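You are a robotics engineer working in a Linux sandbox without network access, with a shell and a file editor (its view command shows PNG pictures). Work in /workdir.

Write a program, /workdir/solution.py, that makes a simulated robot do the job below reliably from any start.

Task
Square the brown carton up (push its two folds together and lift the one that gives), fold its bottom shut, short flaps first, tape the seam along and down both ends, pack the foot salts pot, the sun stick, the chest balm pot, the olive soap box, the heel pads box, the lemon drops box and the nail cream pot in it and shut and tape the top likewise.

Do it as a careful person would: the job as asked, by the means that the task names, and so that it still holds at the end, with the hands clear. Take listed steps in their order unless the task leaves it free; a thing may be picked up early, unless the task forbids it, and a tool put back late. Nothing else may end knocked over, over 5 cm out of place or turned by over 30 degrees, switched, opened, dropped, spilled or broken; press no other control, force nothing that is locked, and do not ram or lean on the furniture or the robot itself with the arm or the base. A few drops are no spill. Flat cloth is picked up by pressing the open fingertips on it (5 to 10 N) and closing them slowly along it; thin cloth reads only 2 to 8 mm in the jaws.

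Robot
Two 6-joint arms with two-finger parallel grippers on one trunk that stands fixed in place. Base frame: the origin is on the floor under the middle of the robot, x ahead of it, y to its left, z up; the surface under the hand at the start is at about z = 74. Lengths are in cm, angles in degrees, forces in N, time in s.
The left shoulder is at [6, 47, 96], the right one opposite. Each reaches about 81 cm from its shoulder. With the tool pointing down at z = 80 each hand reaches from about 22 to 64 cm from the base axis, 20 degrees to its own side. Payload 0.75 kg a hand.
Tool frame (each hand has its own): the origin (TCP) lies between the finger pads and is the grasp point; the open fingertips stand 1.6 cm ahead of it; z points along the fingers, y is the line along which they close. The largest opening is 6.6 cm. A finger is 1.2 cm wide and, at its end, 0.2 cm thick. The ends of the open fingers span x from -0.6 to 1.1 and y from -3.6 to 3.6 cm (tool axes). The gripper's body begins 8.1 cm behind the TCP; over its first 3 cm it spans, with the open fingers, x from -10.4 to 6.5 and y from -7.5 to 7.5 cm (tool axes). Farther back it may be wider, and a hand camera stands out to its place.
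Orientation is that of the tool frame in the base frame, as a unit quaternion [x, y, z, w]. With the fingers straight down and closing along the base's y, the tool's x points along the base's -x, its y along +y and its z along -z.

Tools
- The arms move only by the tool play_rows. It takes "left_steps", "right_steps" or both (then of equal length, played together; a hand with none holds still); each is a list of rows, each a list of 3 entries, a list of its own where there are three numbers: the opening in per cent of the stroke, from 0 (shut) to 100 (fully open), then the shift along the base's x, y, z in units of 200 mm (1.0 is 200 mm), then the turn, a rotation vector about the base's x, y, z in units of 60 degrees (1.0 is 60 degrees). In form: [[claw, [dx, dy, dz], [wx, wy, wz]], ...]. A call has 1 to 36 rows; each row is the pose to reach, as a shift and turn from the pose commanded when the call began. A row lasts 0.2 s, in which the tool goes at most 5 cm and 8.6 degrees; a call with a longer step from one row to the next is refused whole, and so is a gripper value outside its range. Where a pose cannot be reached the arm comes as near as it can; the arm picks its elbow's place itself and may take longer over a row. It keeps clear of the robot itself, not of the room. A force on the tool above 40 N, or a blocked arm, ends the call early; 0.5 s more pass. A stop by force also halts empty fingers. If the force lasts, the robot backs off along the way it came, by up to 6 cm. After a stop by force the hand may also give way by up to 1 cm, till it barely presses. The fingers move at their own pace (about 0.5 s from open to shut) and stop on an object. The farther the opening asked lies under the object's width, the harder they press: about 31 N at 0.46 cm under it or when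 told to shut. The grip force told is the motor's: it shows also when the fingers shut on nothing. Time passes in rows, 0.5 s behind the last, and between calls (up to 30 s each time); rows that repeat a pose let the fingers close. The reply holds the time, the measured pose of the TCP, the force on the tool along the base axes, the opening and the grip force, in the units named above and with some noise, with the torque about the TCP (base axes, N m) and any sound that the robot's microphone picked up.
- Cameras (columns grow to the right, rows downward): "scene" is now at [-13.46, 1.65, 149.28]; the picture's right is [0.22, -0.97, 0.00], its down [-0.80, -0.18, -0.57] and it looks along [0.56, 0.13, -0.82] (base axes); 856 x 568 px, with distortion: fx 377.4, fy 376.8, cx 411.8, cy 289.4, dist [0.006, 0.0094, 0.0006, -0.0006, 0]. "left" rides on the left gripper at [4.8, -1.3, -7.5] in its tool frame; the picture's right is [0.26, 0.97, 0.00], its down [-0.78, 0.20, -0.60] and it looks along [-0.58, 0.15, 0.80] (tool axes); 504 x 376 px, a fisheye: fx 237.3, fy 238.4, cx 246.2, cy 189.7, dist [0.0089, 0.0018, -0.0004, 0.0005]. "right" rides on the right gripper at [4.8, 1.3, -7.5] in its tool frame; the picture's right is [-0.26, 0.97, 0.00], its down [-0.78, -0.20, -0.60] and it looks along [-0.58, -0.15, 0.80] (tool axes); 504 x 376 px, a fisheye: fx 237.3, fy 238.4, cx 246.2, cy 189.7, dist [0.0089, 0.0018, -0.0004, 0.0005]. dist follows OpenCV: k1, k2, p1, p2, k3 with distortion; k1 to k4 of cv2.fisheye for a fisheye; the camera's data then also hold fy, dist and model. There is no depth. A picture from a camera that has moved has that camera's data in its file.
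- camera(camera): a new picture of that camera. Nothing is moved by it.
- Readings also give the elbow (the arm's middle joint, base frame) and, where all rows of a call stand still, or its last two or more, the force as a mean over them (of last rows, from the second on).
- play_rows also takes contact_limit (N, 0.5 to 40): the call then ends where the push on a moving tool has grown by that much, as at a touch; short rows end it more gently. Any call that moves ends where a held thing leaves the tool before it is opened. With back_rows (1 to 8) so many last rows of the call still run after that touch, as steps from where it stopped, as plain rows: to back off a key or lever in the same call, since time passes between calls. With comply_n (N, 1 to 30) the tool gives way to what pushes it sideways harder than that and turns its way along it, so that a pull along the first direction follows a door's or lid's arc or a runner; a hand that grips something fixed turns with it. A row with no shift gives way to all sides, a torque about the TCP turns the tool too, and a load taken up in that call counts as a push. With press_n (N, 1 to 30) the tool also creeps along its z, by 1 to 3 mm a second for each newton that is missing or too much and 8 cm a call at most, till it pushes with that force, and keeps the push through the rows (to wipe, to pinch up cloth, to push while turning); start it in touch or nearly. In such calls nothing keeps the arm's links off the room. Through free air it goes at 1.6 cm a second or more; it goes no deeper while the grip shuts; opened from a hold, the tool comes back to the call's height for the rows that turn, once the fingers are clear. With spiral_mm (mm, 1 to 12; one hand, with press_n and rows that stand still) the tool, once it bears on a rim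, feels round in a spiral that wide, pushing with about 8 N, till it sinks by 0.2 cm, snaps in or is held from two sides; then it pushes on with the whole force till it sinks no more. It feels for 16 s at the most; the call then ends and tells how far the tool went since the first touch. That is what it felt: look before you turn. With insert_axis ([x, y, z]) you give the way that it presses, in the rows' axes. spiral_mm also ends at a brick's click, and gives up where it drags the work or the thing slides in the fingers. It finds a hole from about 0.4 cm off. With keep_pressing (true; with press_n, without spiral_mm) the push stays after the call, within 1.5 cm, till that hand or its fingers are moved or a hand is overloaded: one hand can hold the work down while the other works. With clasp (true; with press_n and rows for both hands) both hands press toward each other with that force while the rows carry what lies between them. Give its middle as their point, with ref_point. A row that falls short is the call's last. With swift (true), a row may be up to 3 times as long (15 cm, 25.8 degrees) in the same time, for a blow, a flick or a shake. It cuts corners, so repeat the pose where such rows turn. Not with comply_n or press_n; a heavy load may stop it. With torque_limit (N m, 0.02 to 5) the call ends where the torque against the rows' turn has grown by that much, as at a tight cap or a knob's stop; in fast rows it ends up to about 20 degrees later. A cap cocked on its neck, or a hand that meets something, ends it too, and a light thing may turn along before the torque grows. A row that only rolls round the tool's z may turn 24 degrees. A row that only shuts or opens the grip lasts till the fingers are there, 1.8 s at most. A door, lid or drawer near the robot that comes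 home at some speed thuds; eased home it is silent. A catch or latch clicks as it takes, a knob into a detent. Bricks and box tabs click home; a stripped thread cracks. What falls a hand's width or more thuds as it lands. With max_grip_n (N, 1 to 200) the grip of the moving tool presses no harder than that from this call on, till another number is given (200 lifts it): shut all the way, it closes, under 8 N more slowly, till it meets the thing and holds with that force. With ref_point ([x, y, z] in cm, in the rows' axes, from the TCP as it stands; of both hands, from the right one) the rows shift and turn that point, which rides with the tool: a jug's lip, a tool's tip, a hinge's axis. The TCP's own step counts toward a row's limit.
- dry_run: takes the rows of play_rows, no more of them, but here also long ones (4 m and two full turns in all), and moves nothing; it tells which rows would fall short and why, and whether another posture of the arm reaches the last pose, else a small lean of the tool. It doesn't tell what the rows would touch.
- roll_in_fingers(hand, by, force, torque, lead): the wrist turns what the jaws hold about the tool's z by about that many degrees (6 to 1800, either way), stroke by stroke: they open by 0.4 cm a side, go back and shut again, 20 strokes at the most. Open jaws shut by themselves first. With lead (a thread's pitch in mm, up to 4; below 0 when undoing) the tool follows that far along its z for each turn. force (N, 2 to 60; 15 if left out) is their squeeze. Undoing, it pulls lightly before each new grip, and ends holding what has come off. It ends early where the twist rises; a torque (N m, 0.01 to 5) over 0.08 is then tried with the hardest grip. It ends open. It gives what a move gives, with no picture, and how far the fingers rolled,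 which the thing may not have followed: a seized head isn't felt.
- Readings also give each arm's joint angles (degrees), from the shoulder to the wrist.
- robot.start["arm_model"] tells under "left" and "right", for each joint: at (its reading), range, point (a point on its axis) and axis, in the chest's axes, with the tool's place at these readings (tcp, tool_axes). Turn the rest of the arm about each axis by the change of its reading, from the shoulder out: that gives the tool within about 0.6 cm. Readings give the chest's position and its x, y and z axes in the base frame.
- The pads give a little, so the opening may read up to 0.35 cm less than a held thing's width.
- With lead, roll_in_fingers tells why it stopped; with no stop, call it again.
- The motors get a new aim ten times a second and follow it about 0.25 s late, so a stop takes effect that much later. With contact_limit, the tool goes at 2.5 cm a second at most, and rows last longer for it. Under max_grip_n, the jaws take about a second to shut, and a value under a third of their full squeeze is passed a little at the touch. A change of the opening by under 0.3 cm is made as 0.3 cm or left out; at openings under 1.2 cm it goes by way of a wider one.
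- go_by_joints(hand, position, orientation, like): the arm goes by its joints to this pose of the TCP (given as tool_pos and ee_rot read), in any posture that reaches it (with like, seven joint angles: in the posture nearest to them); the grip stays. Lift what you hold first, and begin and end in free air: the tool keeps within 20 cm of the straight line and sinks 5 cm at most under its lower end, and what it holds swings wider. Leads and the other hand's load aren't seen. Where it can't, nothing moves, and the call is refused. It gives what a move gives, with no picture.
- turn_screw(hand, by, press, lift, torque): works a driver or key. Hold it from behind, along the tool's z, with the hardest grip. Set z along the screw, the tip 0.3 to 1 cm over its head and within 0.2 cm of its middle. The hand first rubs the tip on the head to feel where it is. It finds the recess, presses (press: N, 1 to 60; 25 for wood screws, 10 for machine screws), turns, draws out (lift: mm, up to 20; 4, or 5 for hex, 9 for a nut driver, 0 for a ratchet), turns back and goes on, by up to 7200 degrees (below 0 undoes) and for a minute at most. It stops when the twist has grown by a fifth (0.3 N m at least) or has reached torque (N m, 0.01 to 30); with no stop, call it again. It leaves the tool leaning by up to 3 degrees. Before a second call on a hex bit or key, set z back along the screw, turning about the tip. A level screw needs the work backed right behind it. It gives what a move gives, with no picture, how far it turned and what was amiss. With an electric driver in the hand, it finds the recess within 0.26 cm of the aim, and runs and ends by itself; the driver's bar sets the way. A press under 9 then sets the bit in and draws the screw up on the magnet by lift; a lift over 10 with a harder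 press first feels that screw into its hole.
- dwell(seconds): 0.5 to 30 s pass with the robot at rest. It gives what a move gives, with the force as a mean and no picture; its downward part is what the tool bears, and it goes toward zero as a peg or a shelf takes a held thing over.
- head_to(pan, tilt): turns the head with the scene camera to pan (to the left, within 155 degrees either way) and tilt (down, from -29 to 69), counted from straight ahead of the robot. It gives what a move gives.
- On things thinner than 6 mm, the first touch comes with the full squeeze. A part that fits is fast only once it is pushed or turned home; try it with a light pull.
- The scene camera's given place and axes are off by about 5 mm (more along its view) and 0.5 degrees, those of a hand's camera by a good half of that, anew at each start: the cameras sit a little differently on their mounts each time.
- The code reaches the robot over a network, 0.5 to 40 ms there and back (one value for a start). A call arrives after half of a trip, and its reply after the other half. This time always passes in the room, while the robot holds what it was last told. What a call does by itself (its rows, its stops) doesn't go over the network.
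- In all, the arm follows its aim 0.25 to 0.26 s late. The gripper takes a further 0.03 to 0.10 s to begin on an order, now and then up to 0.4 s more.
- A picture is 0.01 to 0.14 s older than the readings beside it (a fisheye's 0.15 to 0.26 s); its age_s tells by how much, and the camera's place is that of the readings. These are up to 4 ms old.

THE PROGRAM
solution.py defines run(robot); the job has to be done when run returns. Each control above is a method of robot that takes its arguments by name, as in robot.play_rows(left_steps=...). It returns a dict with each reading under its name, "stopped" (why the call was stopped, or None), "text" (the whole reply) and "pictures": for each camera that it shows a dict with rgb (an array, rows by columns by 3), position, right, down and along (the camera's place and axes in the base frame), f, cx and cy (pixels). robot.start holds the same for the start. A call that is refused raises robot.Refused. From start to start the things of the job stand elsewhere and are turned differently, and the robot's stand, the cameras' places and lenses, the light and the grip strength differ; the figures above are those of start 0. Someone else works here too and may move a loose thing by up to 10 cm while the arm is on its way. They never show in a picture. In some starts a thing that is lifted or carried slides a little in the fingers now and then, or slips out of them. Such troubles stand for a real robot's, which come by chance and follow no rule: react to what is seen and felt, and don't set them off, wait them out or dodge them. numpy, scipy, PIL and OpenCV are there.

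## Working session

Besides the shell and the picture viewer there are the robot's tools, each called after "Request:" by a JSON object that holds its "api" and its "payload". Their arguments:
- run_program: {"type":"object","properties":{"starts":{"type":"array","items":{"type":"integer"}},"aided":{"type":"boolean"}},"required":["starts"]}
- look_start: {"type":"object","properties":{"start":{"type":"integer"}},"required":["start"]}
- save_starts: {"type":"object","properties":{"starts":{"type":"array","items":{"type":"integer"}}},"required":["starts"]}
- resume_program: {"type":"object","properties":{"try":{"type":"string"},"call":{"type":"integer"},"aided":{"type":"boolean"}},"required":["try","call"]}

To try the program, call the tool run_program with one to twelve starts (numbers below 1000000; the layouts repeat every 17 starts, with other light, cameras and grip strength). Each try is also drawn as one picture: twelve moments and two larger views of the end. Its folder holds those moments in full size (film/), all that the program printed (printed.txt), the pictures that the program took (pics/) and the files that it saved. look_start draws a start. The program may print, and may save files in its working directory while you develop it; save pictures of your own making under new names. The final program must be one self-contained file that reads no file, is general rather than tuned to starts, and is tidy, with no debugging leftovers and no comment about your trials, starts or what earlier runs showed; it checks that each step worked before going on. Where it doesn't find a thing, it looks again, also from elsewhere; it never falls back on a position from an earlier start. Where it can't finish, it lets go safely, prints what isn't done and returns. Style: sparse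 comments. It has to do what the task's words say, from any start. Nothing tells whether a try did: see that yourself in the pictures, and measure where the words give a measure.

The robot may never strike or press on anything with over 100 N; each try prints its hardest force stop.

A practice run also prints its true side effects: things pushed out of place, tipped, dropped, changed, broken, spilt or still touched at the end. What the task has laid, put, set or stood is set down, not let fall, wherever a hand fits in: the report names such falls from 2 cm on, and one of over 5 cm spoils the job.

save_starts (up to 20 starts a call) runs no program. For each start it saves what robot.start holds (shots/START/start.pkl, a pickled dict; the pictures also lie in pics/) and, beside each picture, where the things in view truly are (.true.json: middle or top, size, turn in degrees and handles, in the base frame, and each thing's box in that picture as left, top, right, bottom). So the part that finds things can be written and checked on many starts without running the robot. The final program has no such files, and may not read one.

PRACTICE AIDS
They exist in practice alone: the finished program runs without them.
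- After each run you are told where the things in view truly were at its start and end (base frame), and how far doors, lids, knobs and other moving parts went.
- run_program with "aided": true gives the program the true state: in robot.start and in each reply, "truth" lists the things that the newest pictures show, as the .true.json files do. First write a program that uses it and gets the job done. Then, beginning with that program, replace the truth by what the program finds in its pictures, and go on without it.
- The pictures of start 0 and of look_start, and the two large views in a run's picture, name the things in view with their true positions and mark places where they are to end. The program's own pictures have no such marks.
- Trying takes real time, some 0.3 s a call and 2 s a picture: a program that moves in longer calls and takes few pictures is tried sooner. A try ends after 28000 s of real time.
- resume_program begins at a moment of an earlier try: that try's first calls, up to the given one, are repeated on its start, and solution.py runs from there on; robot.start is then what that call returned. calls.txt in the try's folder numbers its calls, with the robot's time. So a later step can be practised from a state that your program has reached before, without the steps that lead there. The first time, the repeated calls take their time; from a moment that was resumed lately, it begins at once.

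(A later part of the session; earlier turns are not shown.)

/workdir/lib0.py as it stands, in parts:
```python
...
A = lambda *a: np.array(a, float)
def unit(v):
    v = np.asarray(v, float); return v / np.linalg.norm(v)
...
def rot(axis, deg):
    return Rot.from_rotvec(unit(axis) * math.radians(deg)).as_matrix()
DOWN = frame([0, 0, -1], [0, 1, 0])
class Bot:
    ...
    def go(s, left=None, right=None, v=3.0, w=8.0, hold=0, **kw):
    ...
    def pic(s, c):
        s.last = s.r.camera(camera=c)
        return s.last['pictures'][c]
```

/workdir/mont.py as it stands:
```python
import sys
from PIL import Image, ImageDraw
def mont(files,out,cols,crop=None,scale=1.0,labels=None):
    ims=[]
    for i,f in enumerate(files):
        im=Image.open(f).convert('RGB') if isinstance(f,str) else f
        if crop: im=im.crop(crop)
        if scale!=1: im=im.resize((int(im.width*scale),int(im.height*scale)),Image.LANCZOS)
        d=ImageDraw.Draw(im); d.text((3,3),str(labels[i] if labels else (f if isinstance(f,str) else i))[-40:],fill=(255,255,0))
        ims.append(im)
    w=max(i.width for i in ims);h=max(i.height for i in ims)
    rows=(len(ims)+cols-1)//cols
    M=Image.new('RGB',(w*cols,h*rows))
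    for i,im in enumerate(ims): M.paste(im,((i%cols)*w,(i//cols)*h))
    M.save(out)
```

Request:
{"api": "run_program", "payload": {"starts": [0], "aided": true}}

```text
start 0: the program ran to its end; ended at 22 s after 19 calls; force stops 0; side effects: none; picture: runs/002_start0/film.png
truly, at the start (base frame, cm): brown carton middle [42.1, 3.8, 75.1], turned -90.0 degrees; foot salts pot middle [58.0, 31.0, 78.6], turned 7.0 degrees; brown carton inside top [37.6, 3.8, 82.7], turned -90.0 degrees; sun stick middle [66.0, -32.1, 75.7], turned -95.0 degrees; chest balm pot middle [47.1, 28.7, 77.0], turned 162.0 degrees; olive soap box middle [39.6, 19.2, 78.6], turned -70.0 degrees; heel pads box middle [57.5, -9.6, 78.4], turned -106.0 degrees; lemon drops box middle [42.0, -31.5, 77.9], turned 17.0 degrees; nail cream pot middle [34.1, 29.8, 77.4], turned 127.0 degrees; brown carton back bottom flap middle [33.2, -11.2, 76.0], turned to 0.0 degrees (shut 90.0, open 0.0); brown carton back wall middle [42.1, -11.2, 76.0], turned to 178.0 degrees (shut 90.0, open 0.0); packing board middle [42.1, -3.7, 74.4], turned -90.0 degrees; brown carton front bottom flap middle [33.2, 3.8, 75.1], turned to 0.0 degrees (shut 90.0, open 0.0); brown carton left bottom flap middle [33.6, 7.3, 75.7], turned to 0.0 degrees (shut 90.0, open 0.0); brown carton back top flap middle [50.9, -11.2, 76.0], turned to 0.0 degrees (shut 90.0, open 0.0); brown carton left wall middle [42.1, 7.3, 75.7], turned to 2.0 degrees (shut 90.0, open 0.0)
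truly, at the end (base frame, cm): brown carton middle [42.1, 3.8, 75.1], turned -90.0 degrees; foot salts pot middle [58.0, 31.0, 78.6], turned 7.0 degrees; brown carton inside top [37.6, 3.8, 82.7], turned -90.0 degrees; sun stick middle [66.0, -32.1, 75.7], turned -95.0 degrees; chest balm pot middle [47.1, 28.7, 77.0], turned 162.0 degrees; olive soap box middle [39.6, 19.2, 78.6], turned -70.0 degrees; heel pads box middle [57.5, -9.6, 78.4], turned -106.0 degrees; lemon drops box middle [42.0, -31.5, 77.9], turned 17.0 degrees; nail cream pot middle [34.1, 29.8, 77.4], turned 127.0 degrees; red tape gun middle [43.4, -42.7, 77.8], turned 0.0 degrees; brown carton right bottom flap middle [33.6, -14.7, 75.3], turned to -0.0 degrees (shut 90.0, open 0.0); brown carton right wall middle [42.1, -14.8, 75.3], turned to 2.0 degrees (shut 90.0, open 0.0); brown carton back bottom flap middle [33.2, -11.2, 76.0], turned to 0.0 degrees (shut 90.0, open 0.0); brown carton back wall middle [42.1, -11.2, 76.0], turned to 178.0 degrees (shut 90.0, open 0.0); brown carton back top flap middle [50.9, -11.2, 76.0], turned to 0.0 degrees (shut 90.0, open 0.0); brown carton left bottom flap middle [33.6, 7.3, 75.7], turned to 0.0 degrees (shut 90.0, open 0.0)
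truly, parts that move: brown carton back bottom flap turns from 90 (shut) to 0 (open) degrees: 0 at the start, 0 to 0 on the way, 0 at the end; brown carton back wall turns from 90 (shut) to 0 (open) degrees: 178 at the start, 178 to 178 on the way, 178 at the end; brown carton front bottom flap turns from 90 (shut) to 0 (open) degrees: 0 at the start, 0 to 0 on the way, 0 at the end; brown carton left bottom flap turns from 90 (shut) to 0 (open) degrees: 0 at the start, 0 to 0 on the way, 0 at the end; brown carton back top flap turns from 90 (shut) to 0 (open) degrees: 0 at the start, 0 to 0 on the way, 0 at the end; brown carton left wall turns from 90 (shut) to 0 (open) degrees: 2 at the start, 2 to 2 on the way, 2 at the end; brown carton left top flap turns from 90 (shut) to 0 (open) degrees: 0 at the start, 0 to 0 on the way, 0 at the end; brown carton front top flap turns from 90 (shut) to 0 (open) degrees: 0 at the start, 0 to 0 on the way, 0 at the end
ox', 'centre': [42.0, -31.5, 77.9], 'size': [4.5, 3.2, 6.0], 'yaw': 17.0, 'tilt': 0, 'foot_top_z': [74.9, 80.9]}, {'name': 'nail cream pot', 'centre': [34.1, 29.8, 77.4], 'size': [4.2, 4.2, 5.0], 'yaw': 127.0, 'tilt': 0, 'foot_top_z': [74.9, 79.9]}, {'name': 'red tape gun', 'centre': [43.4, -42.7, 77.8], 'size': [30.7, 12.5, 5.8], 'yaw': 0.0, 'tilt': 0, 'foot_top_z': [74.9, 80.7], 'handles': [[34.0, -44.4, 77.8]]}, {'name': 'brown carton left bottom flap', 'centre': [33.6, 7.3, 75.7], 'handles': [[30.6, 4.9, 75.8]], 'moves': 'turns', 'axis': [0.0, -1.0, 0.03], 'pivot': [37.4, 7.3, 75.7], 'now': 0.0, 'shut_open': [90.0, 0.0]}, {'name': 'brown carton left wall', 'centre': [42.1, 7.3, 75.7], 'moves': 'turns', 'axis': [-1.0, 0.0, 0.0], 'pivot': [42.1, -0.2, 75.8], 'now': 2.0, 'shut_open': [90.0, 0.0]}, {'name': 'brown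 carton back bottom flap', 'centre': [33.2, -11.2, 76.0], 'handles': [[30.2, -14.8, 76.0]], 'moves': 'turns', 'axis': [0.0, -1.0, 0.0], 'pivot': [37.0, -11.2, 76.0], 'now': 0.0, 'shut_open': [90.0, 0.0]}, {'name': 'brown carton back wall', 'centre': [42.1, -11.2, 76.0], 'moves': 'turns', 'axis': [-1.0, 0.0, 0.0], 'pivot': [42.0, -22.2, 75.8], 'now': 178.0, 'shut_open': [90.0, 0.0]}, {'name': 'brown carton left top flap', 'centre': [50.6, 7.3, 75.7], 'handles': [[53.5, 7.3, 75.7]], 'moves': 'turns', 'axis': [0.0, 1.0, -0.03], 'pivot': [46.7, 7.3, 75.7], 'now': 0.0, 'shut_open': [90.0, 0.0]}, {'name': 'brown carton front bottom flap', 'centre': [33.2, 3.8, 75.1], 'handles': [[30.2, 7.3, 75.1]], 'moves': 'turns', 'axis': [0.0, 1.0, 0.0], 'pivot': [37.0, 3.8, 75.1], 'now': 0.0, 'shut_open': [90.0, 0.0]}]
time_s: 7.5
left_tool_pos: [35.32, 34.93, 105.19]
left_ee_rot: [-0.001, 1.0, 0.0, -0.001]
left_ft_force: [5.3, -3.8, 1.5]
left_mean force: [5.7, -2.93, 1.44]
left_wrist_torque: [0.05, -0.17, 0.0]
left_opening: 6.59
left_grip_force: 0.0
left_joint angles: [22.4, -7.9, 0.0, 100.5, 0.1, 87.5, 22.4]
left_elbow: [7.61, 46.3, 126.49]
right_tool_pos: [47.81, -6.2, 99.8]
right_ee_rot: [-0.005, 0.926, 0.003, 0.379]
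right_ft_force: [-6.2, -9.0, -0.5]
right_mean force: [-5.36, -8.36, -1.53]
right_wrist_torque: [0.16, 0.03, 0.1]
right_opening: 6.59
right_grip_force: 0.1
right_joint angles: [55.6, 28.9, 0.0, 71.3, -42.2, 58.4, 70.8]
right_elbow: [17.1, -30.7, 119.39]
right joints allow a turn about the tool's z of: [100.0, -240.0]
chest position: [-0.01, -0.01, 96.0]
chest axes: [[1.0, 0.0, 0.0], [0.0, 1.0, 0.0], [0.0, 0.0, 1.0]]
head pan, tilt: [0.0, 42.1]
taken
```

```bash
cd /workdir; ls -R runs/002_start0; cat runs/002_start0/calls.txt | cut -c1-200; head -30 runs/002_start0/printed.txt | cut -c1-400
```

```text
runs/002_start0:
calls.txt
film
film.png
pics
printed.txt
solution.py

runs/002_start0/film:
00_0s.png
01_0s.png
02_4s.png
03_4s.png
04_9s.png
05_9s.png
06_15s.png
07_15s.png
08_22s.png
09_22s.png
10_22s.png
11_22s.png

runs/002_start0/pics:
000_left.json
000_left.png
000_right.json
000_right.png
000_scene.json
000_scene.png
003_scene.json
003_scene.png
005_right.json
005_right.png
008_right.json
008_right.png
010_right.json
010_right.png
013_right.json
013_right.png
015_right.json
015_right.png
017_right.json
017_right.png
019_right.json
019_right.png
022_right.json
022_right.png
1 2.8 s play_rows
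2 3.9 s head_to
3 3.9 s camera
4 7.5 s play_rows
5 7.5 s camera
6 9.2 s play_rows
7 9.2 s camera
8 10.6 s play_rows
9 10.6 s camera
10 14.8 s play_rows
11 14.9 s camera
12 16.6 s play_rows
13 16.6 s camera
14 18.1 s play_rows
15 18.1 s camera
16 19.6 s play_rows
17 19.6 s camera
18 22.2 s play_rows
19 22.2 s camera
time_s: 2.8
left_tool_pos: [35.38, 34.87, 105.21]
left_ee_rot: [-0.001, 1.0, 0.0, 0.0]
left_ft_force: [6.9, -2.7, 1.6]
left_wrist_torque: [-0.02, -0.24, 0.04]
left_opening: 6.59
left_grip_force: 0.0
left_joint angles: [22.4, -7.8, 0.0, 100.4, 0.1, 87.5, 22.4]
left_elbow: [7.71, 46.3, 126.51]
right_tool_pos: [30.22, -39.9, 105.43]
right_ee_rot: [0.002, 1.0, 0.004, 0.002]
right_ft_force: [6.2, 2.3, 2.0]
right_wrist_torque: [-0.01, -0.26, -0.01]
right_opening: 6.59
right_grip_force: 0.0
right_joint angles: [16.0, -20.4, 0.0, 111.9, 0.4, 88.2, 16.2]
right_elbow: [1.32, -48.29, 126.2]
left joints allow a turn about the tool's z of: [190.0, -150.0]
right joints allow a turn about the tool's z of: [160.0, -190.0]
chest position: [-0.01, -0.01, 96.0]
chest axes: [[1.0, 0.0, 0.0], [0.0, 1.0, 0.0], [0.0, 0.0, 1.0]]
head pan, tilt: [12.9, 54.9]
dict_keys(['stopped', 'text', 'time_s', 'left_tool_pos', 'left_ee_rot', 'left_ft_force', 'left_wrist_torque', 'left_opening', 'left_grip_force', 'left_joint angles', 'left_elbow', 'right_tool_pos', 'right_ee_rot', 'right_ft_force', 'right_wrist_torque', 'right_opening', 'right_grip_force', 'right_joint angles', 'right_elbow', "left joints allow a turn about the tool's z of", "right joints allow a 
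time_s: 3.9
left_tool_pos: [35.36, 34.88, 105.2]
left_ee_rot: [-0.001, 1.0, 0.0, 0.0]
left_ft_force: [7.0, -3.4, 1.6]
left_wrist_torque: [0.01, -0.25, -0.01]
left_opening: 6.59
left_grip_force: 0.0
```

```bash
cd /workdir; python3 -c "
from mont import *
p='runs/002_start0/pics/'
a=Image.open(p+'005_right.png').rotate(180);b=Image.open(p+'008_right.png').rotate(180);c=Image.open(p+'010_right.png').rotate(180)
mont([a,b,c],'v/a.png',2,scale=1.7)
mont([p+x for x in ['013_right.png','015_right.png','017_right.png','022_right.png']],'v/b.png',2,scale=1.6)
"
```

```text
(no output)
```

View /workdir/v/a.png

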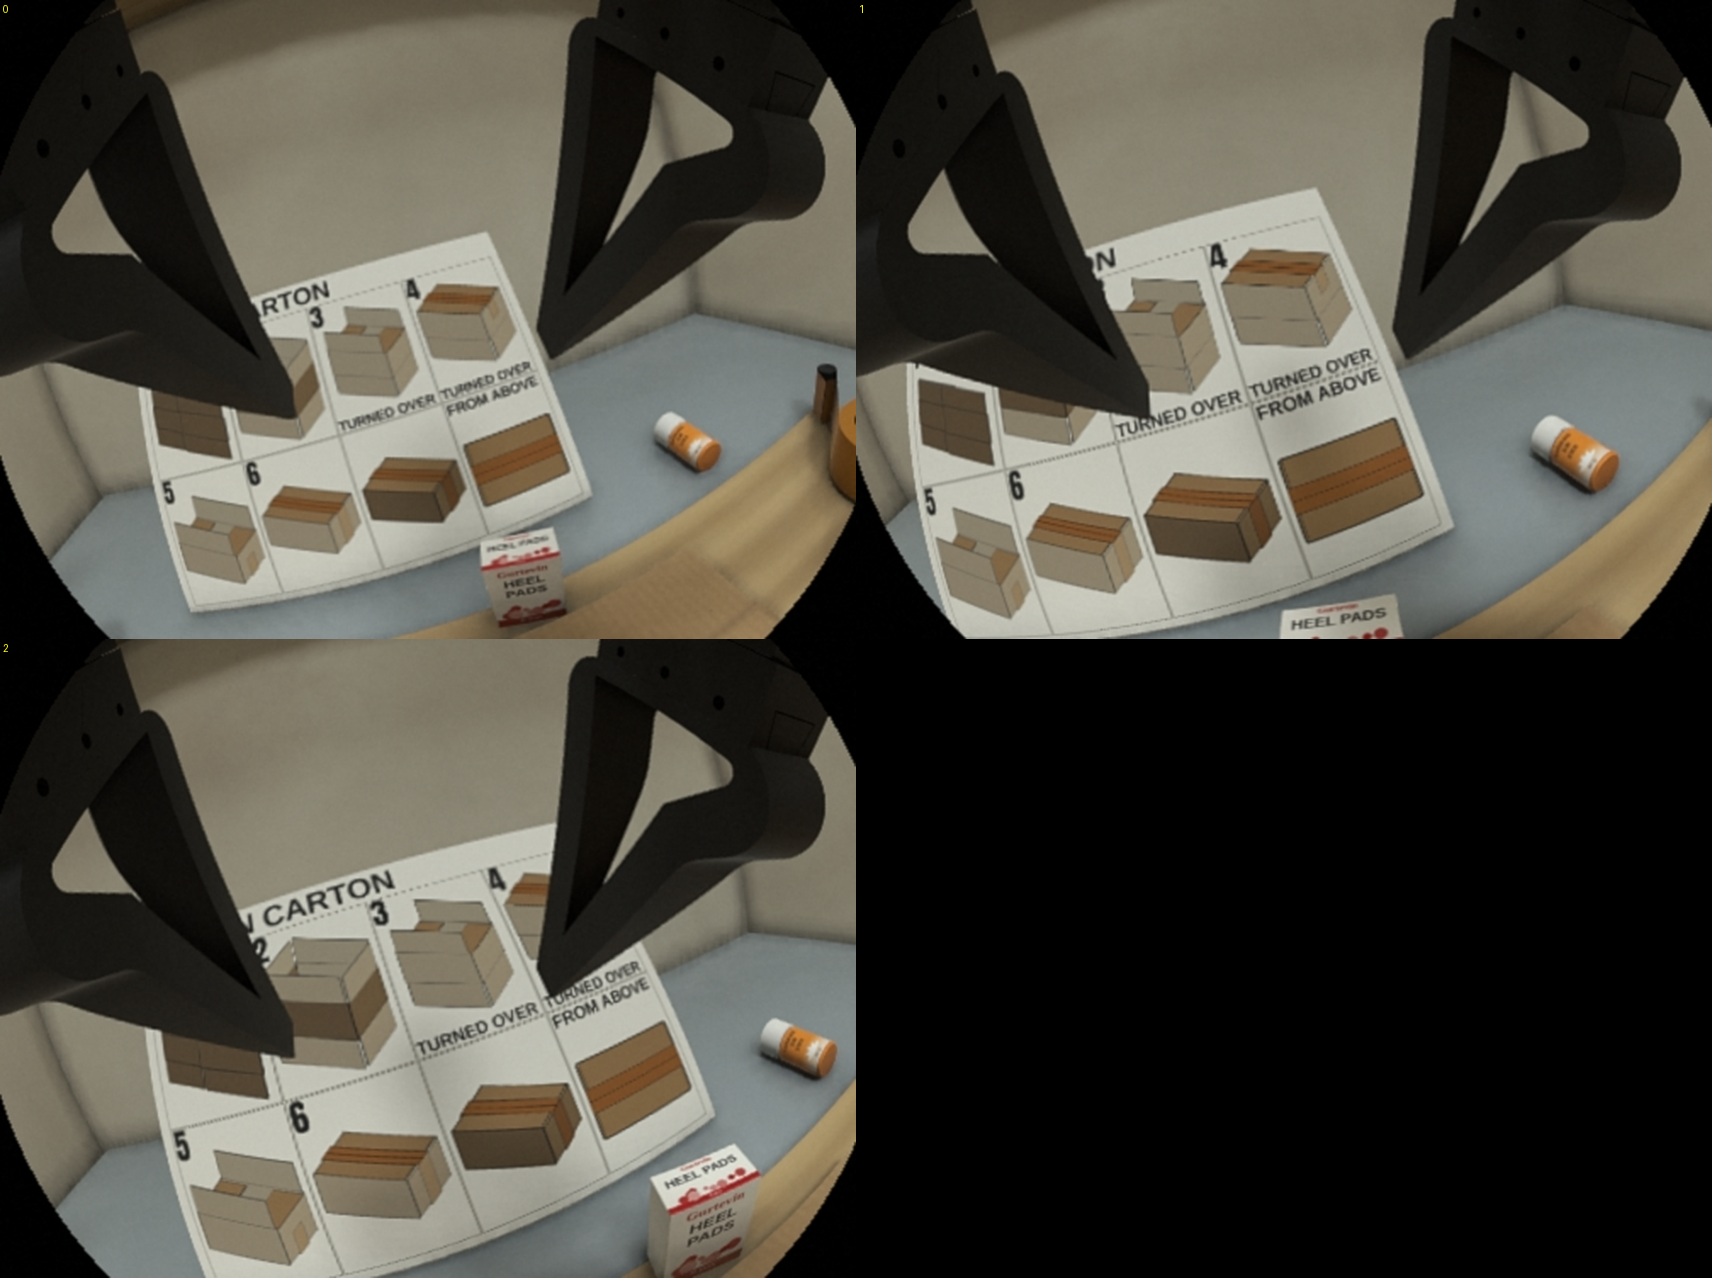

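View /workdir/v/b.png

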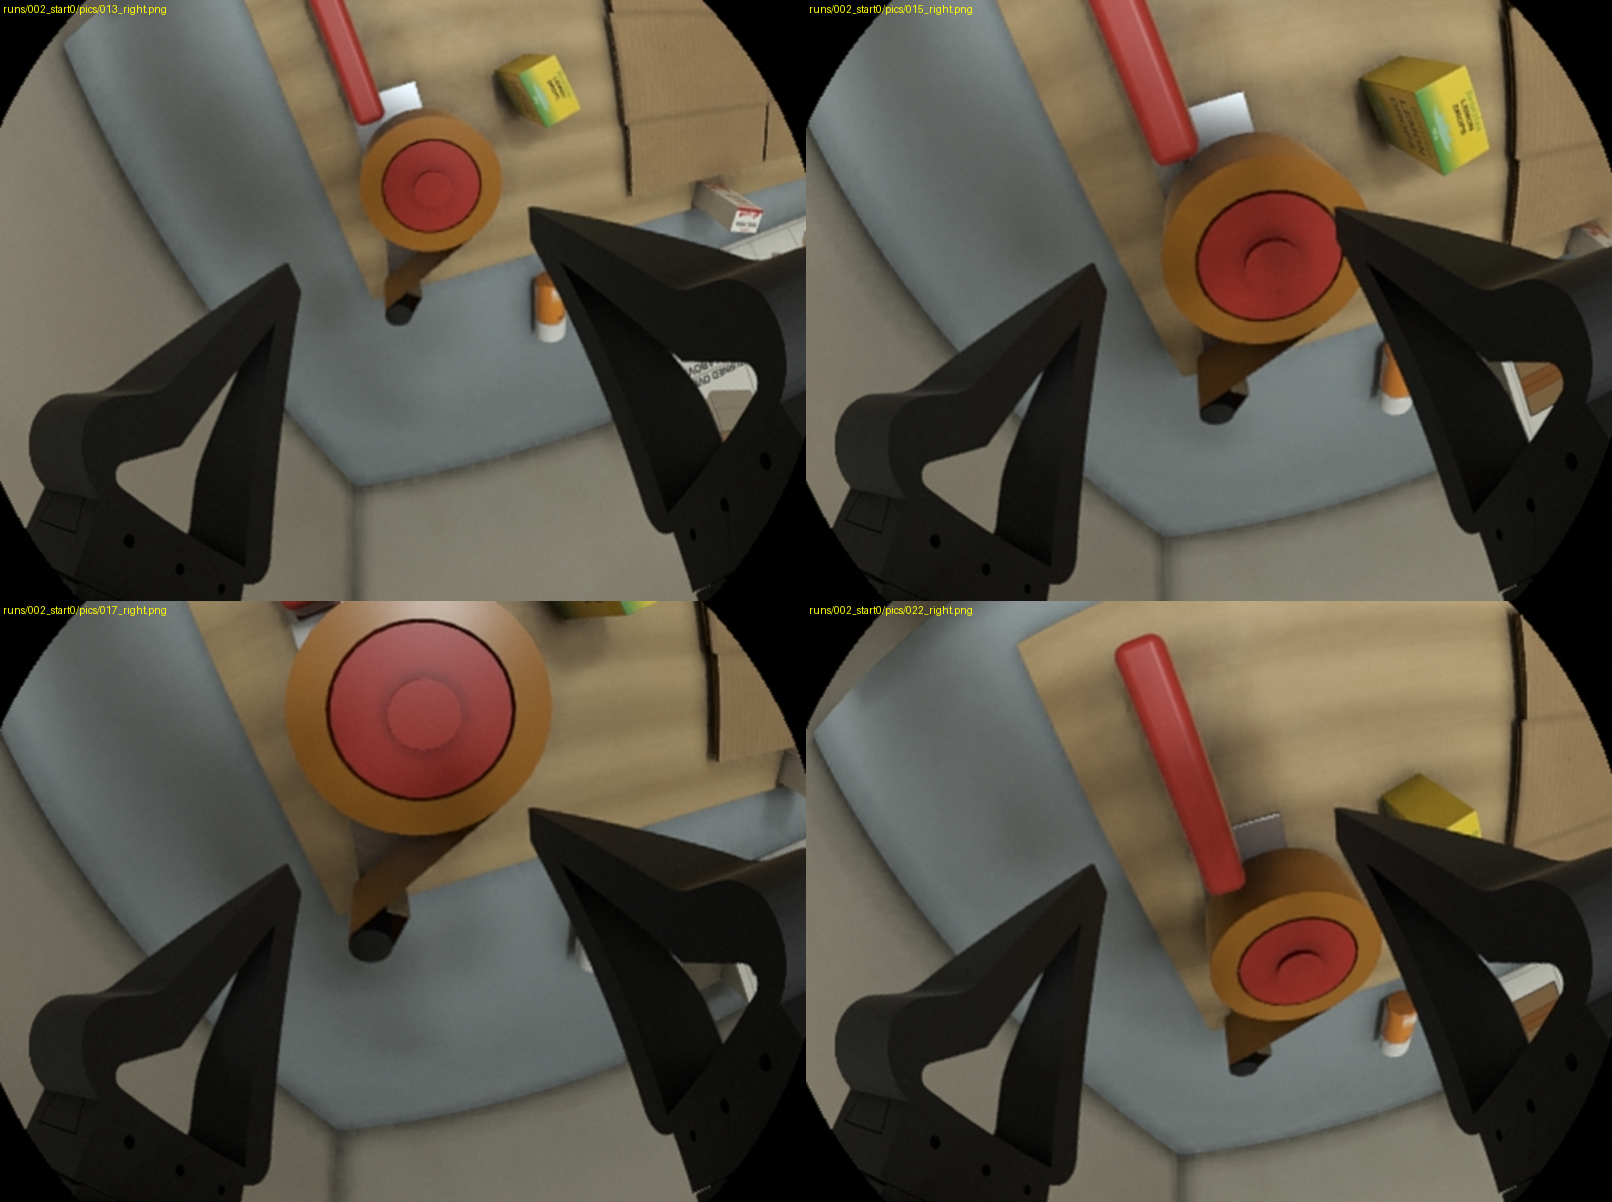

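```bash
cd /workdir; cat > kin.py <<'E'
from lib0 import *
d=pickle.load(open('shots/0/start.pkl','rb'))
for h in ('left','right'):
    m=d['arm_model'][h]
    P=np.array(m['point']);X=np.array(m['axis']);at=np.array(m['at'])
    tcp=np.array(m['tcp']);T=np.array(m['tool_axes']).T
    for i in range(7):
        if np.linalg.norm(X[i])<.5: continue
        R=rot(X[i],-at[i])
        for j in range(i+1,7):
            P[j]=P[i]+R@(P[j]-P[i]);X[j]=R@X[j]
        tcp=P[i]+R@(tcp-P[i]);T=R@T
    print(h);print(P);print(X);print(tcp);print(T)
E
python3 kin.py
```

```text
left
[[ 6.   47.   -4.8 ]
 [ 6.   47.   -0.  ]
 [ 6.   47.   -0.  ]
 [11.95 47.   30.  ]
 [11.95 47.01 50.  ]
 [11.95 47.   60.  ]
 [11.96 47.   70.47]]
[[ 0.  0. -1.]
 [-0.  1.  0.]
 [ 0.  0.  0.]
 [-0.  1. -0.]
 [-0.  0. -1.]
 [-0.  1. -0.]
 [ 0.  0. -1.]]
[11.95 47.   79.97]
[[ 1.  0. -0.]
 [-0.  1. -0.]
 [ 0. -0.  1.]]
right
[[  6.   -47.    -4.81]
 [  6.   -47.     0.  ]
 [  6.   -47.     0.  ]
 [ 11.96 -47.    30.  ]
 [ 11.96 -47.    50.  ]
 [ 11.96 -47.    60.  ]
 [ 11.97 -47.01  70.48]]
[[ 0.  0.  1.]
 [ 0.  1.  0.]
 [ 0.  0.  0.]
 [ 0.  1. -0.]
 [ 0. -0.  1.]
 [-0.  1.  0.]
 [ 0. -0.  1.]]
[ 11.96 -47.    79.98]
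[[ 1. -0. -0.]
 [ 0.  1. -0.]
 [ 0.  0.  1.]]
```

```bash
cd /workdir; cat >> lib0.py <<'E'
SIDE = {'left': 1, 'right': -1}
def Ry(a): return rot([0, 1, 0], a)
def Rz(a): return rot([0, 0, 1], a)
def Rx(a): return rot([1, 0, 0], a)
def ik(h, p, R, flip=False):
    w = np.asarray(p, float) - 20 * R[:, 2] - A(6, 47 * SIDE[h], 96)
    q0 = math.degrees(math.atan2(w[1], w[0])); r = math.hypot(w[0], w[1]); d = np.linalg.norm(w)
    L1, L2 = 30.585, 30.0
    c = (d * d - L1 * L1 - L2 * L2) / (2 * L1 * L2)
    if c > 1: return None
    e = math.acos(max(-1, c))
    a = math.atan2(r, w[2]) - math.atan2(L2 * math.sin(e), L1 + L2 * math.cos(e))
    q1 = math.degrees(a) - 11.22; q2 = math.degrees(e) + 11.22
    M = (Rz(q0) @ Ry(q1 + q2)).T @ R
    q4 = math.degrees(math.acos(np.clip(M[2, 2], -1, 1)))
    q3 = math.degrees(math.atan2(M[1, 2], M[0, 2])); q5 = math.degrees(math.atan2(M[2, 1], -M[2, 0]))
    if flip: q3, q4, q5 = (q3 + 360) % 360 - 180, -q4, (q5 + 360) % 360 - 180
    k = -SIDE[h]
    return A(k * q0, q1, q2, k * q3, q4, k * q5)
LO = A(-175, -104, 2, -175, -105, -175); HI = A(175, 70, 178, 175, 126, 175)
def margin(q):
    return -99 if q is None else min((q - LO).min(), (HI - q).min(), q[2] - 14)
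def camframe(h):
    k = SIDE[h]
    return A(4.8, -1.3 * k, -7.5), np.column_stack([unit([.26 * k, .97, 0]), unit([-.78, .2 * k, -.6]), unit([-.58, .15 * k, .8])])
def project(c, P):
    P = np.atleast_2d(np.asarray(P, float)) - c['position']
    x, y, z = P @ c['right'], P @ c['down'], P @ c['along']
    k = c['dist']
    if c['model'] == 'fisheye':
        r = np.hypot(x, y) + 1e-9; t = np.arctan2(r, z); t2 = t * t
        s = t * (1 + t2 * (k[0] + t2 * (k[1] + t2 * (k[2] + t2 * k[3])))) / r
        u, v = x * s, y * s
    else:
        x, y = x / z, y / z; r2 = x * x + y * y
        s = 1 + r2 * (k[0] + r2 * (k[1] + r2 * k[4]))
        u = x * s + 2 * k[2] * x * y + k[3] * (r2 + 2 * x * x); v = y * s + k[2] * (r2 + 2 * y * y) + 2 * k[3] * x * y
    return np.stack([c['f'] * u + c['cx'], c['fy'] * v + c['cy']], -1)
def rays(c, uv):
    uv = np.atleast_2d(np.asarray(uv, float)).reshape(-1, 1, 2)
    K = np.array([[c['f'], 0, c['cx']], [0, c['fy'], c['cy']], [0, 0, 1]])
    if c['model'] == 'fisheye': n = cv2.fisheye.undistortPoints(uv, K, np.asarray(c['dist'], float))[:, 0]
    else: n = cv2.undistortPoints(uv, K, np.asarray(c['dist'], float))[:, 0]
    d = n[:, :1] * c['right'] + n[:, 1:] * c['down'] + c['along']
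    return d / np.linalg.norm(d, axis=1, keepdims=True)
def on_z(c, uv, z):
    d = rays(c, uv)
    return c['position'] + d * ((z - c['position'][2]) / d[:, 2:3])
E
cat > tools.py <<'E'
from lib0 import *
from mont import *
import json,glob
def load(f):
    c=json.load(open(f.replace('.png','.json')))
    for k in ('position','right','down','along','dist'): c[k]=np.array(c[k],float)
    c['rgb']=np.array(Image.open(f).convert('RGB')); return c
def ortho(c,x0,x1,y0,y1,z,ppc=10):
    xs=x1-np.arange(int((x1-x0)*ppc))/ppc; ys=y1-np.arange(int((y1-y0)*ppc))/ppc
    X,Y=np.meshgrid(xs,ys,indexing='ij')
    uv=project(c,np.stack([X.ravel(),Y.ravel(),np.full(X.size,z)],1)).astype(np.float32).reshape(*X.shape,2)
    return cv2.remap(c['rgb'],uv[...,0],uv[...,1],cv2.INTER_CUBIC)
def upright(c,target=None,f=450,w=640,h=480):
    a=c['along'] if target is None else unit(np.array(target)-c['position'])
    r=np.cross(a,[0,0,1]); r=unit(r) if np.linalg.norm(r)>.15 else A(0,-1,0); r=unit(r-a*(r@a)); d=np.cross(a,r)
    U,V=np.meshgrid(np.arange(w)-w/2,np.arange(h)-h/2)
    P=c['position']+(U[...,None]*r+V[...,None]*d+f*a).reshape(-1,3)
    uv=project(c,P).astype(np.float32).reshape(h,w,2)
    return Image.fromarray(cv2.remap(c['rgb'],uv[...,0],uv[...,1],cv2.INTER_CUBIC))
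def lastrun(): return sorted(glob.glob('runs/*'))[-1]
E
cat > e1.py <<'E'
def lookpose(h,cam,tgt):
    best=None
    o,C=camframe(h)
    a=unit(np.array(tgt)-np.array(cam))
    v=unit(C[:,2]-0.2*C[:,1])
    R0=Rot.align_vectors([a],[v])[0].as_matrix()
    for k in range(0,360,10):
        R=rot(a,k)@R0; p=np.array(cam)-R@o
        m=margin(ik(h,p,R))
        sc=min(m,30)-30*R[2,2]
        if m>5 and (best is None or sc>best[0]): best=(sc,p,R,m)
    return best
def run(robot):
    b=Bot(robot)
    b.go(left=[([35,35,105],DOWN,100)],right=[([35,-40,105],DOWN,100)])
    for cam,tgt in [([42,-28,92],[45,-43,77]),([55,-28,88],[52,-43,77]),([64,-33,88],[54,-43,77]),([64,-47,90],[54,-43,77]),([52,-58,88],[51,-43,77]),([40,-58,88],[43,-43,77]),([30,-36,90],[43,-43,77])]:
        s=lookpose('right',cam,tgt)
        print(cam,s and (s[1],s[3]))
        if s is None: continue
        try:
            robot.go_by_joints(hand='right',position=(s[1]+A(0,0,10)).tolist(),orientation=Rot.from_matrix(s[2]).as_quat().tolist())
        except robot.Refused as e:
            print(e); continue
        b.cmd['right']=(s[1]+A(0,0,10),s[2])
        b.go(right=[(s[1],s[2],100)],hold=2); b.pic('right')
        b.go(right=[(s[1]+A(0,0,10),s[2],100)])
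    print('.'*1500)
E
cat lib0.py e1.py > solution.py; python3 -c "
from solution import *
print(ik('left',[39.1, 21.95, 101.28],DOWN),ik('right',[47.81, -6.2, 99.8],Ry(-45)@DOWN))"
```

```text
[37.12 11.19 84.54 -0.   84.27 37.12] [ 55.86  29.08  71.25 -43.14  58.85  72.06]
```

Request:
{"api": "run_program", "payload": {"starts": [0]}}

```text
start 0: the program ran to its end; ended at 39 s after 29 calls; force stops 0; side effects: none; picture: runs/003_start0/film.png
truly, at the start (base frame, cm): brown carton middle [42.1, 3.8, 75.1], turned -90.0 degrees; foot salts pot middle [58.0, 31.0, 78.6], turned 7.0 degrees; brown carton inside top [37.6, 3.8, 82.7], turned -90.0 degrees; sun stick middle [66.0, -32.1, 75.7], turned -95.0 degrees; chest balm pot middle [47.1, 28.7, 77.0], turned 162.0 degrees; olive soap box middle [39.6, 19.2, 78.6], turned -70.0 degrees; heel pads box middle [57.5, -9.6, 78.4], turned -106.0 degrees; lemon drops box middle [42.0, -31.5, 77.9], turned 17.0 degrees; nail cream pot middle [34.1, 29.8, 77.4], turned 127.0 degrees; brown carton back bottom flap middle [33.2, -11.2, 76.0], turned to 0.0 degrees (shut 90.0, open 0.0); brown carton back wall middle [42.1, -11.2, 76.0], turned to 178.0 degrees (shut 90.0, open 0.0); packing board middle [42.1, -3.7, 74.4], turned -90.0 degrees; brown carton front bottom flap middle [33.2, 3.8, 75.1], turned to 0.0 degrees (shut 90.0, open 0.0); brown carton left bottom flap middle [33.6, 7.3, 75.7], turned to 0.0 degrees (shut 90.0, open 0.0); brown carton back top flap middle [50.9, -11.2, 76.0], turned to 0.0 degrees (shut 90.0, open 0.0); brown carton left wall middle [42.1, 7.3, 75.7], turned to 2.0 degrees (shut 90.0, open 0.0)
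truly, at the end (base frame, cm): brown carton middle [42.1, 3.8, 75.1], turned -90.0 degrees; foot salts pot middle [58.0, 31.0, 78.6], turned 7.0 degrees; brown carton inside top [37.6, 3.8, 82.7], turned -90.0 degrees; sun stick middle [66.0, -32.1, 75.7], turned -95.0 degrees; chest balm pot middle [47.1, 28.7, 77.0], turned 162.0 degrees; olive soap box middle [39.6, 19.2, 78.6], turned -70.0 degrees; heel pads box middle [57.5, -9.6, 78.4], turned -106.0 degrees; lemon drops box middle [42.0, -31.5, 77.9], turned 17.0 degrees; nail cream pot middle [34.1, 29.8, 77.4], turned 127.0 degrees; red tape gun middle [43.4, -42.7, 77.8], turned 0.0 degrees; brown carton right bottom flap middle [33.6, -14.7, 75.3], turned to -0.0 degrees (shut 90.0, open 0.0); brown carton right wall middle [42.1, -14.8, 75.3], turned to 2.0 degrees (shut 90.0, open 0.0); brown carton back bottom flap middle [33.2, -11.2, 76.0], turned to 0.0 degrees (shut 90.0, open 0.0); brown carton back wall middle [42.1, -11.2, 76.0], turned to 178.0 degrees (shut 90.0, open 0.0); brown carton right top flap middle [50.5, -14.8, 75.3], turned to -0.0 degrees (shut 90.0, open 0.0); brown carton back top flap middle [50.9, -11.2, 76.0], turned to 0.0 degrees (shut 90.0, open 0.0)
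truly, parts that move: brown carton back bottom flap turns from 90 (shut) to 0 (open) degrees: 0 at the start, 0 to 0 on the way, 0 at the end; brown carton back wall turns from 90 (shut) to 0 (open) degrees: 178 at the start, 178 to 178 on the way, 178 at the end; brown carton front bottom flap turns from 90 (shut) to 0 (open) degrees: 0 at the start, 0 to 0 on the way, 0 at the end; brown carton left bottom flap turns from 90 (shut) to 0 (open) degrees: 0 at the start, 0 to 0 on the way, 0 at the end; brown carton back top flap turns from 90 (shut) to 0 (open) degrees: 0 at the start, 0 to 0 on the way, 0 at the end; brown carton left wall turns from 90 (shut) to 0 (open) degrees: 2 at the start, 2 to 2 on the way, 2 at the end; brown carton left top flap turns from 90 (shut) to 0 (open) degrees: 0 at the start, 0 to 0 on the way, 0 at the end; brown carton front top flap turns from 90 (shut) to 0 (open) degrees: 0 at the start, 0 to 0 on the way, 0 at the end
[42, -28, 92] (array([ 43.4 , -35.11,  86.66]), np.float64(49.92858469615103))
[55, -28, 88] (array([ 52.93, -35.64,  83.72]), np.float64(29.199659714868126))
[64, -33, 88] (array([ 58.1 , -37.98,  83.38]), np.float64(7.7135592455738475))
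[64, -47, 90] (array([ 57.71, -45.14,  83.84]), np.float64(19.94834356085098))
[52, -58, 88] (array([ 51.52, -50.08,  83.75]), np.float64(34.70034748075017))
[40, -58, 88] (array([ 41.69, -50.21,  83.81]), np.float64(42.072053493594694))
[30, -36, 90] (array([ 36.6 , -39.6 ,  85.06]), np.float64(40.272987660895325))
............................................................................................................................................................................................................................................................................................................................................................................................................................................................................................................................................................................................................................................................................................................................................................................................................................................................................................................................................................................................................................................................................................................................................................................................................................................................................................................................................................................................................................................................................................................................................................
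```

```bash
cd /workdir; python3 -c "
from tools import *
fs=sorted(glob.glob(lastrun()+'/pics/*right.png'))[1:]
T=[[45,-43,77],[52,-43,77],[54,-43,77],[54,-43,77],[51,-43,77],[43,-43,77],[43,-43,77]]
mont([upright(load(f),t,f=330,w=560,h=400) for f,t in zip(fs,T)][:6],'v/a.png',2,scale=1.3)
"
```

```text
(no output)
```

View /workdir/v/a.png

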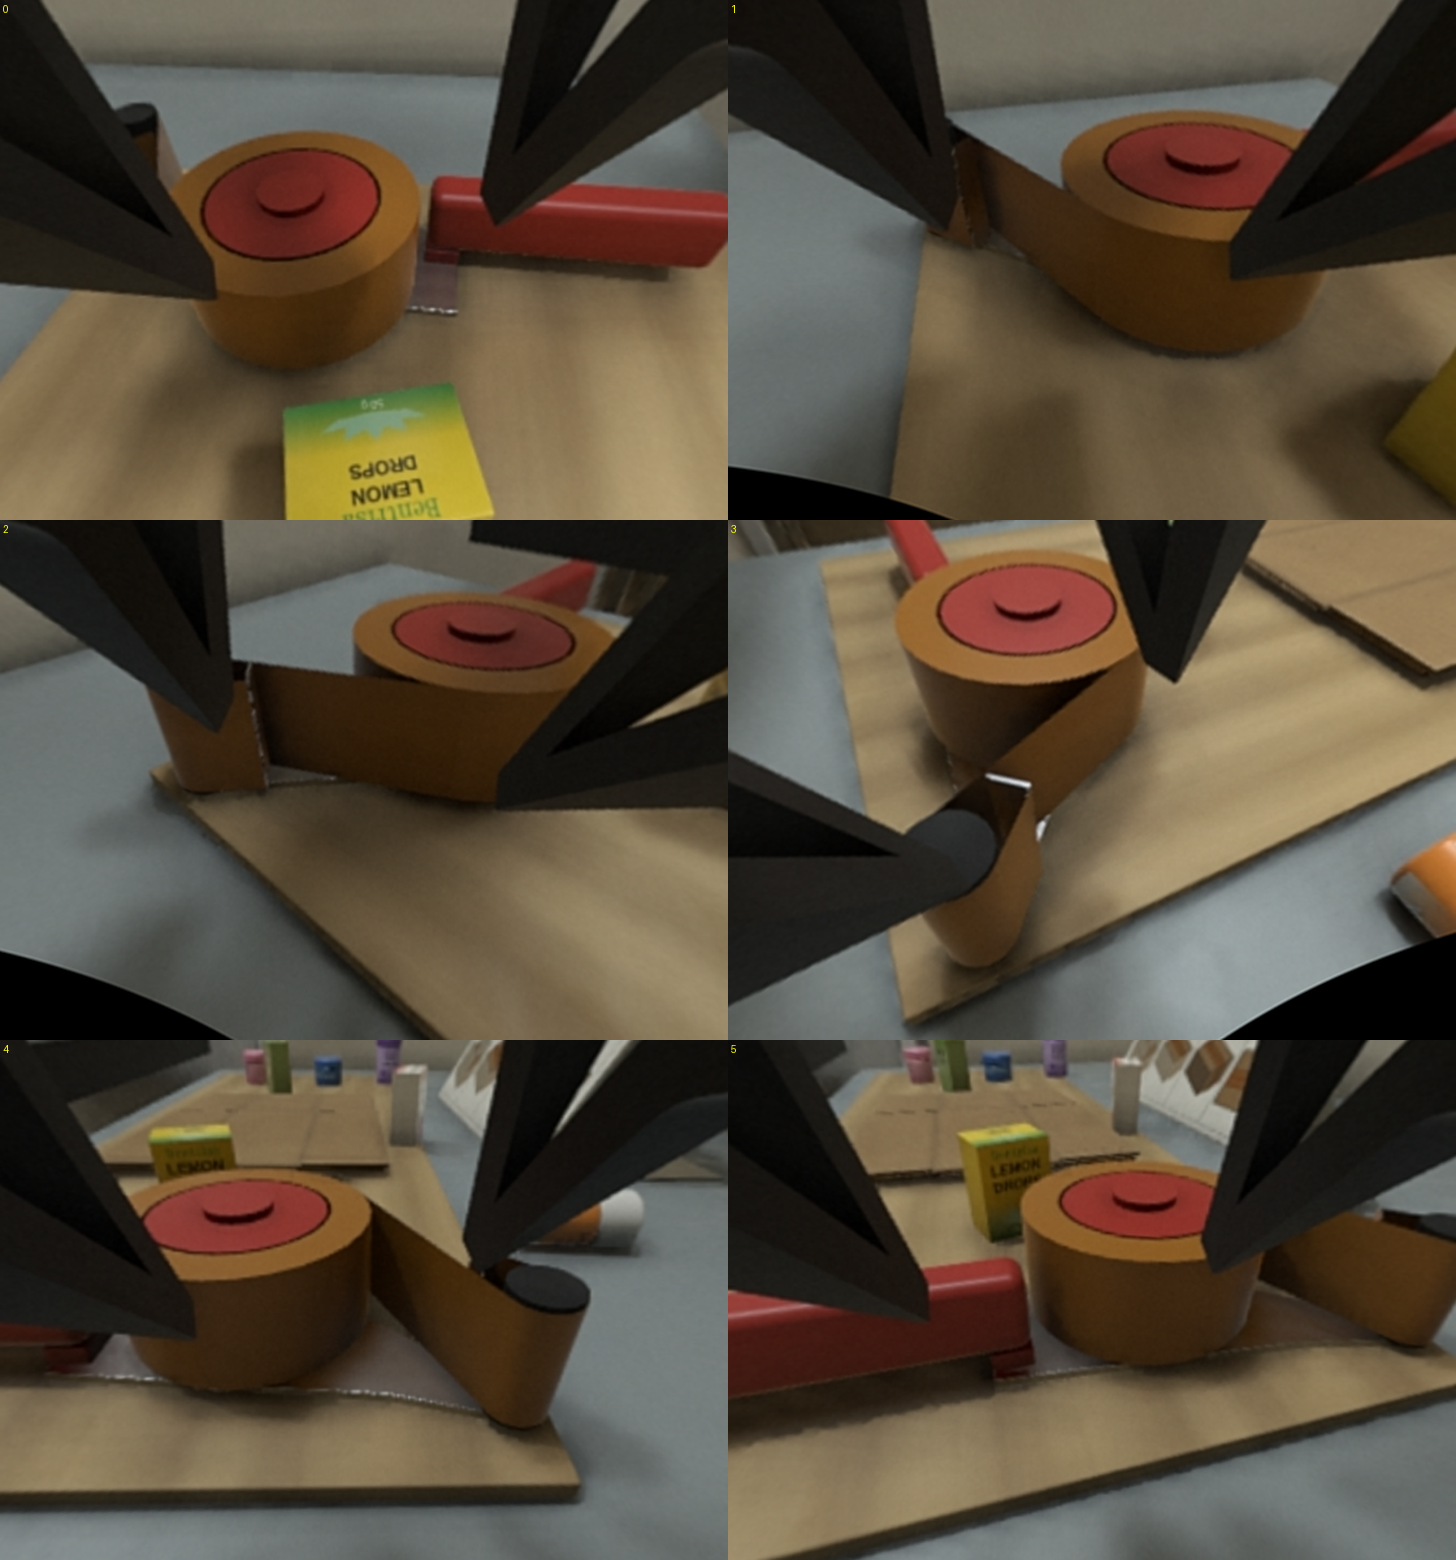

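```bash
cd /workdir; python3 -c "
from tools import *
print(Image.open('runs/003_start0/film.png').size, Image.open('runs/003_start0/film/05_'+glob.glob('runs/003_start0/film/05_*')[0].split('05_')[-1]).size)
c=load('runs/002_start0/pics/003_scene.png')
a=Image.fromarray(ortho(c,25,65,-55,-30,80.4,20))
c=load('runs/002_start0/pics/013_right.png')
b=Image.fromarray(ortho(c,25,65,-55,-30,80.4,20))
c=load('runs/002_start0/pics/017_right.png')
d=Image.fromarray(ortho(c,25,65,-55,-30,80.4,20))
for im in (a,b,d):
    D=ImageDraw.Draw(im)
    for x in range(25,66,5): D.line([(0,(65-x)*20),(8,(65-x)*20)],fill='cyan'); D.text((10,(65-x)*20-5),str(x),fill='cyan')
    for y in range(-55,-29,5): D.line([((-30-y)*20,790),((-30-y)*20,800)],fill='cyan'); D.text(((-30-y)*20,778),str(y),fill='cyan')
mont([a,b,d],'v/a.png',3)
"
```

```text
(1280, 1000) (640, 400)
```

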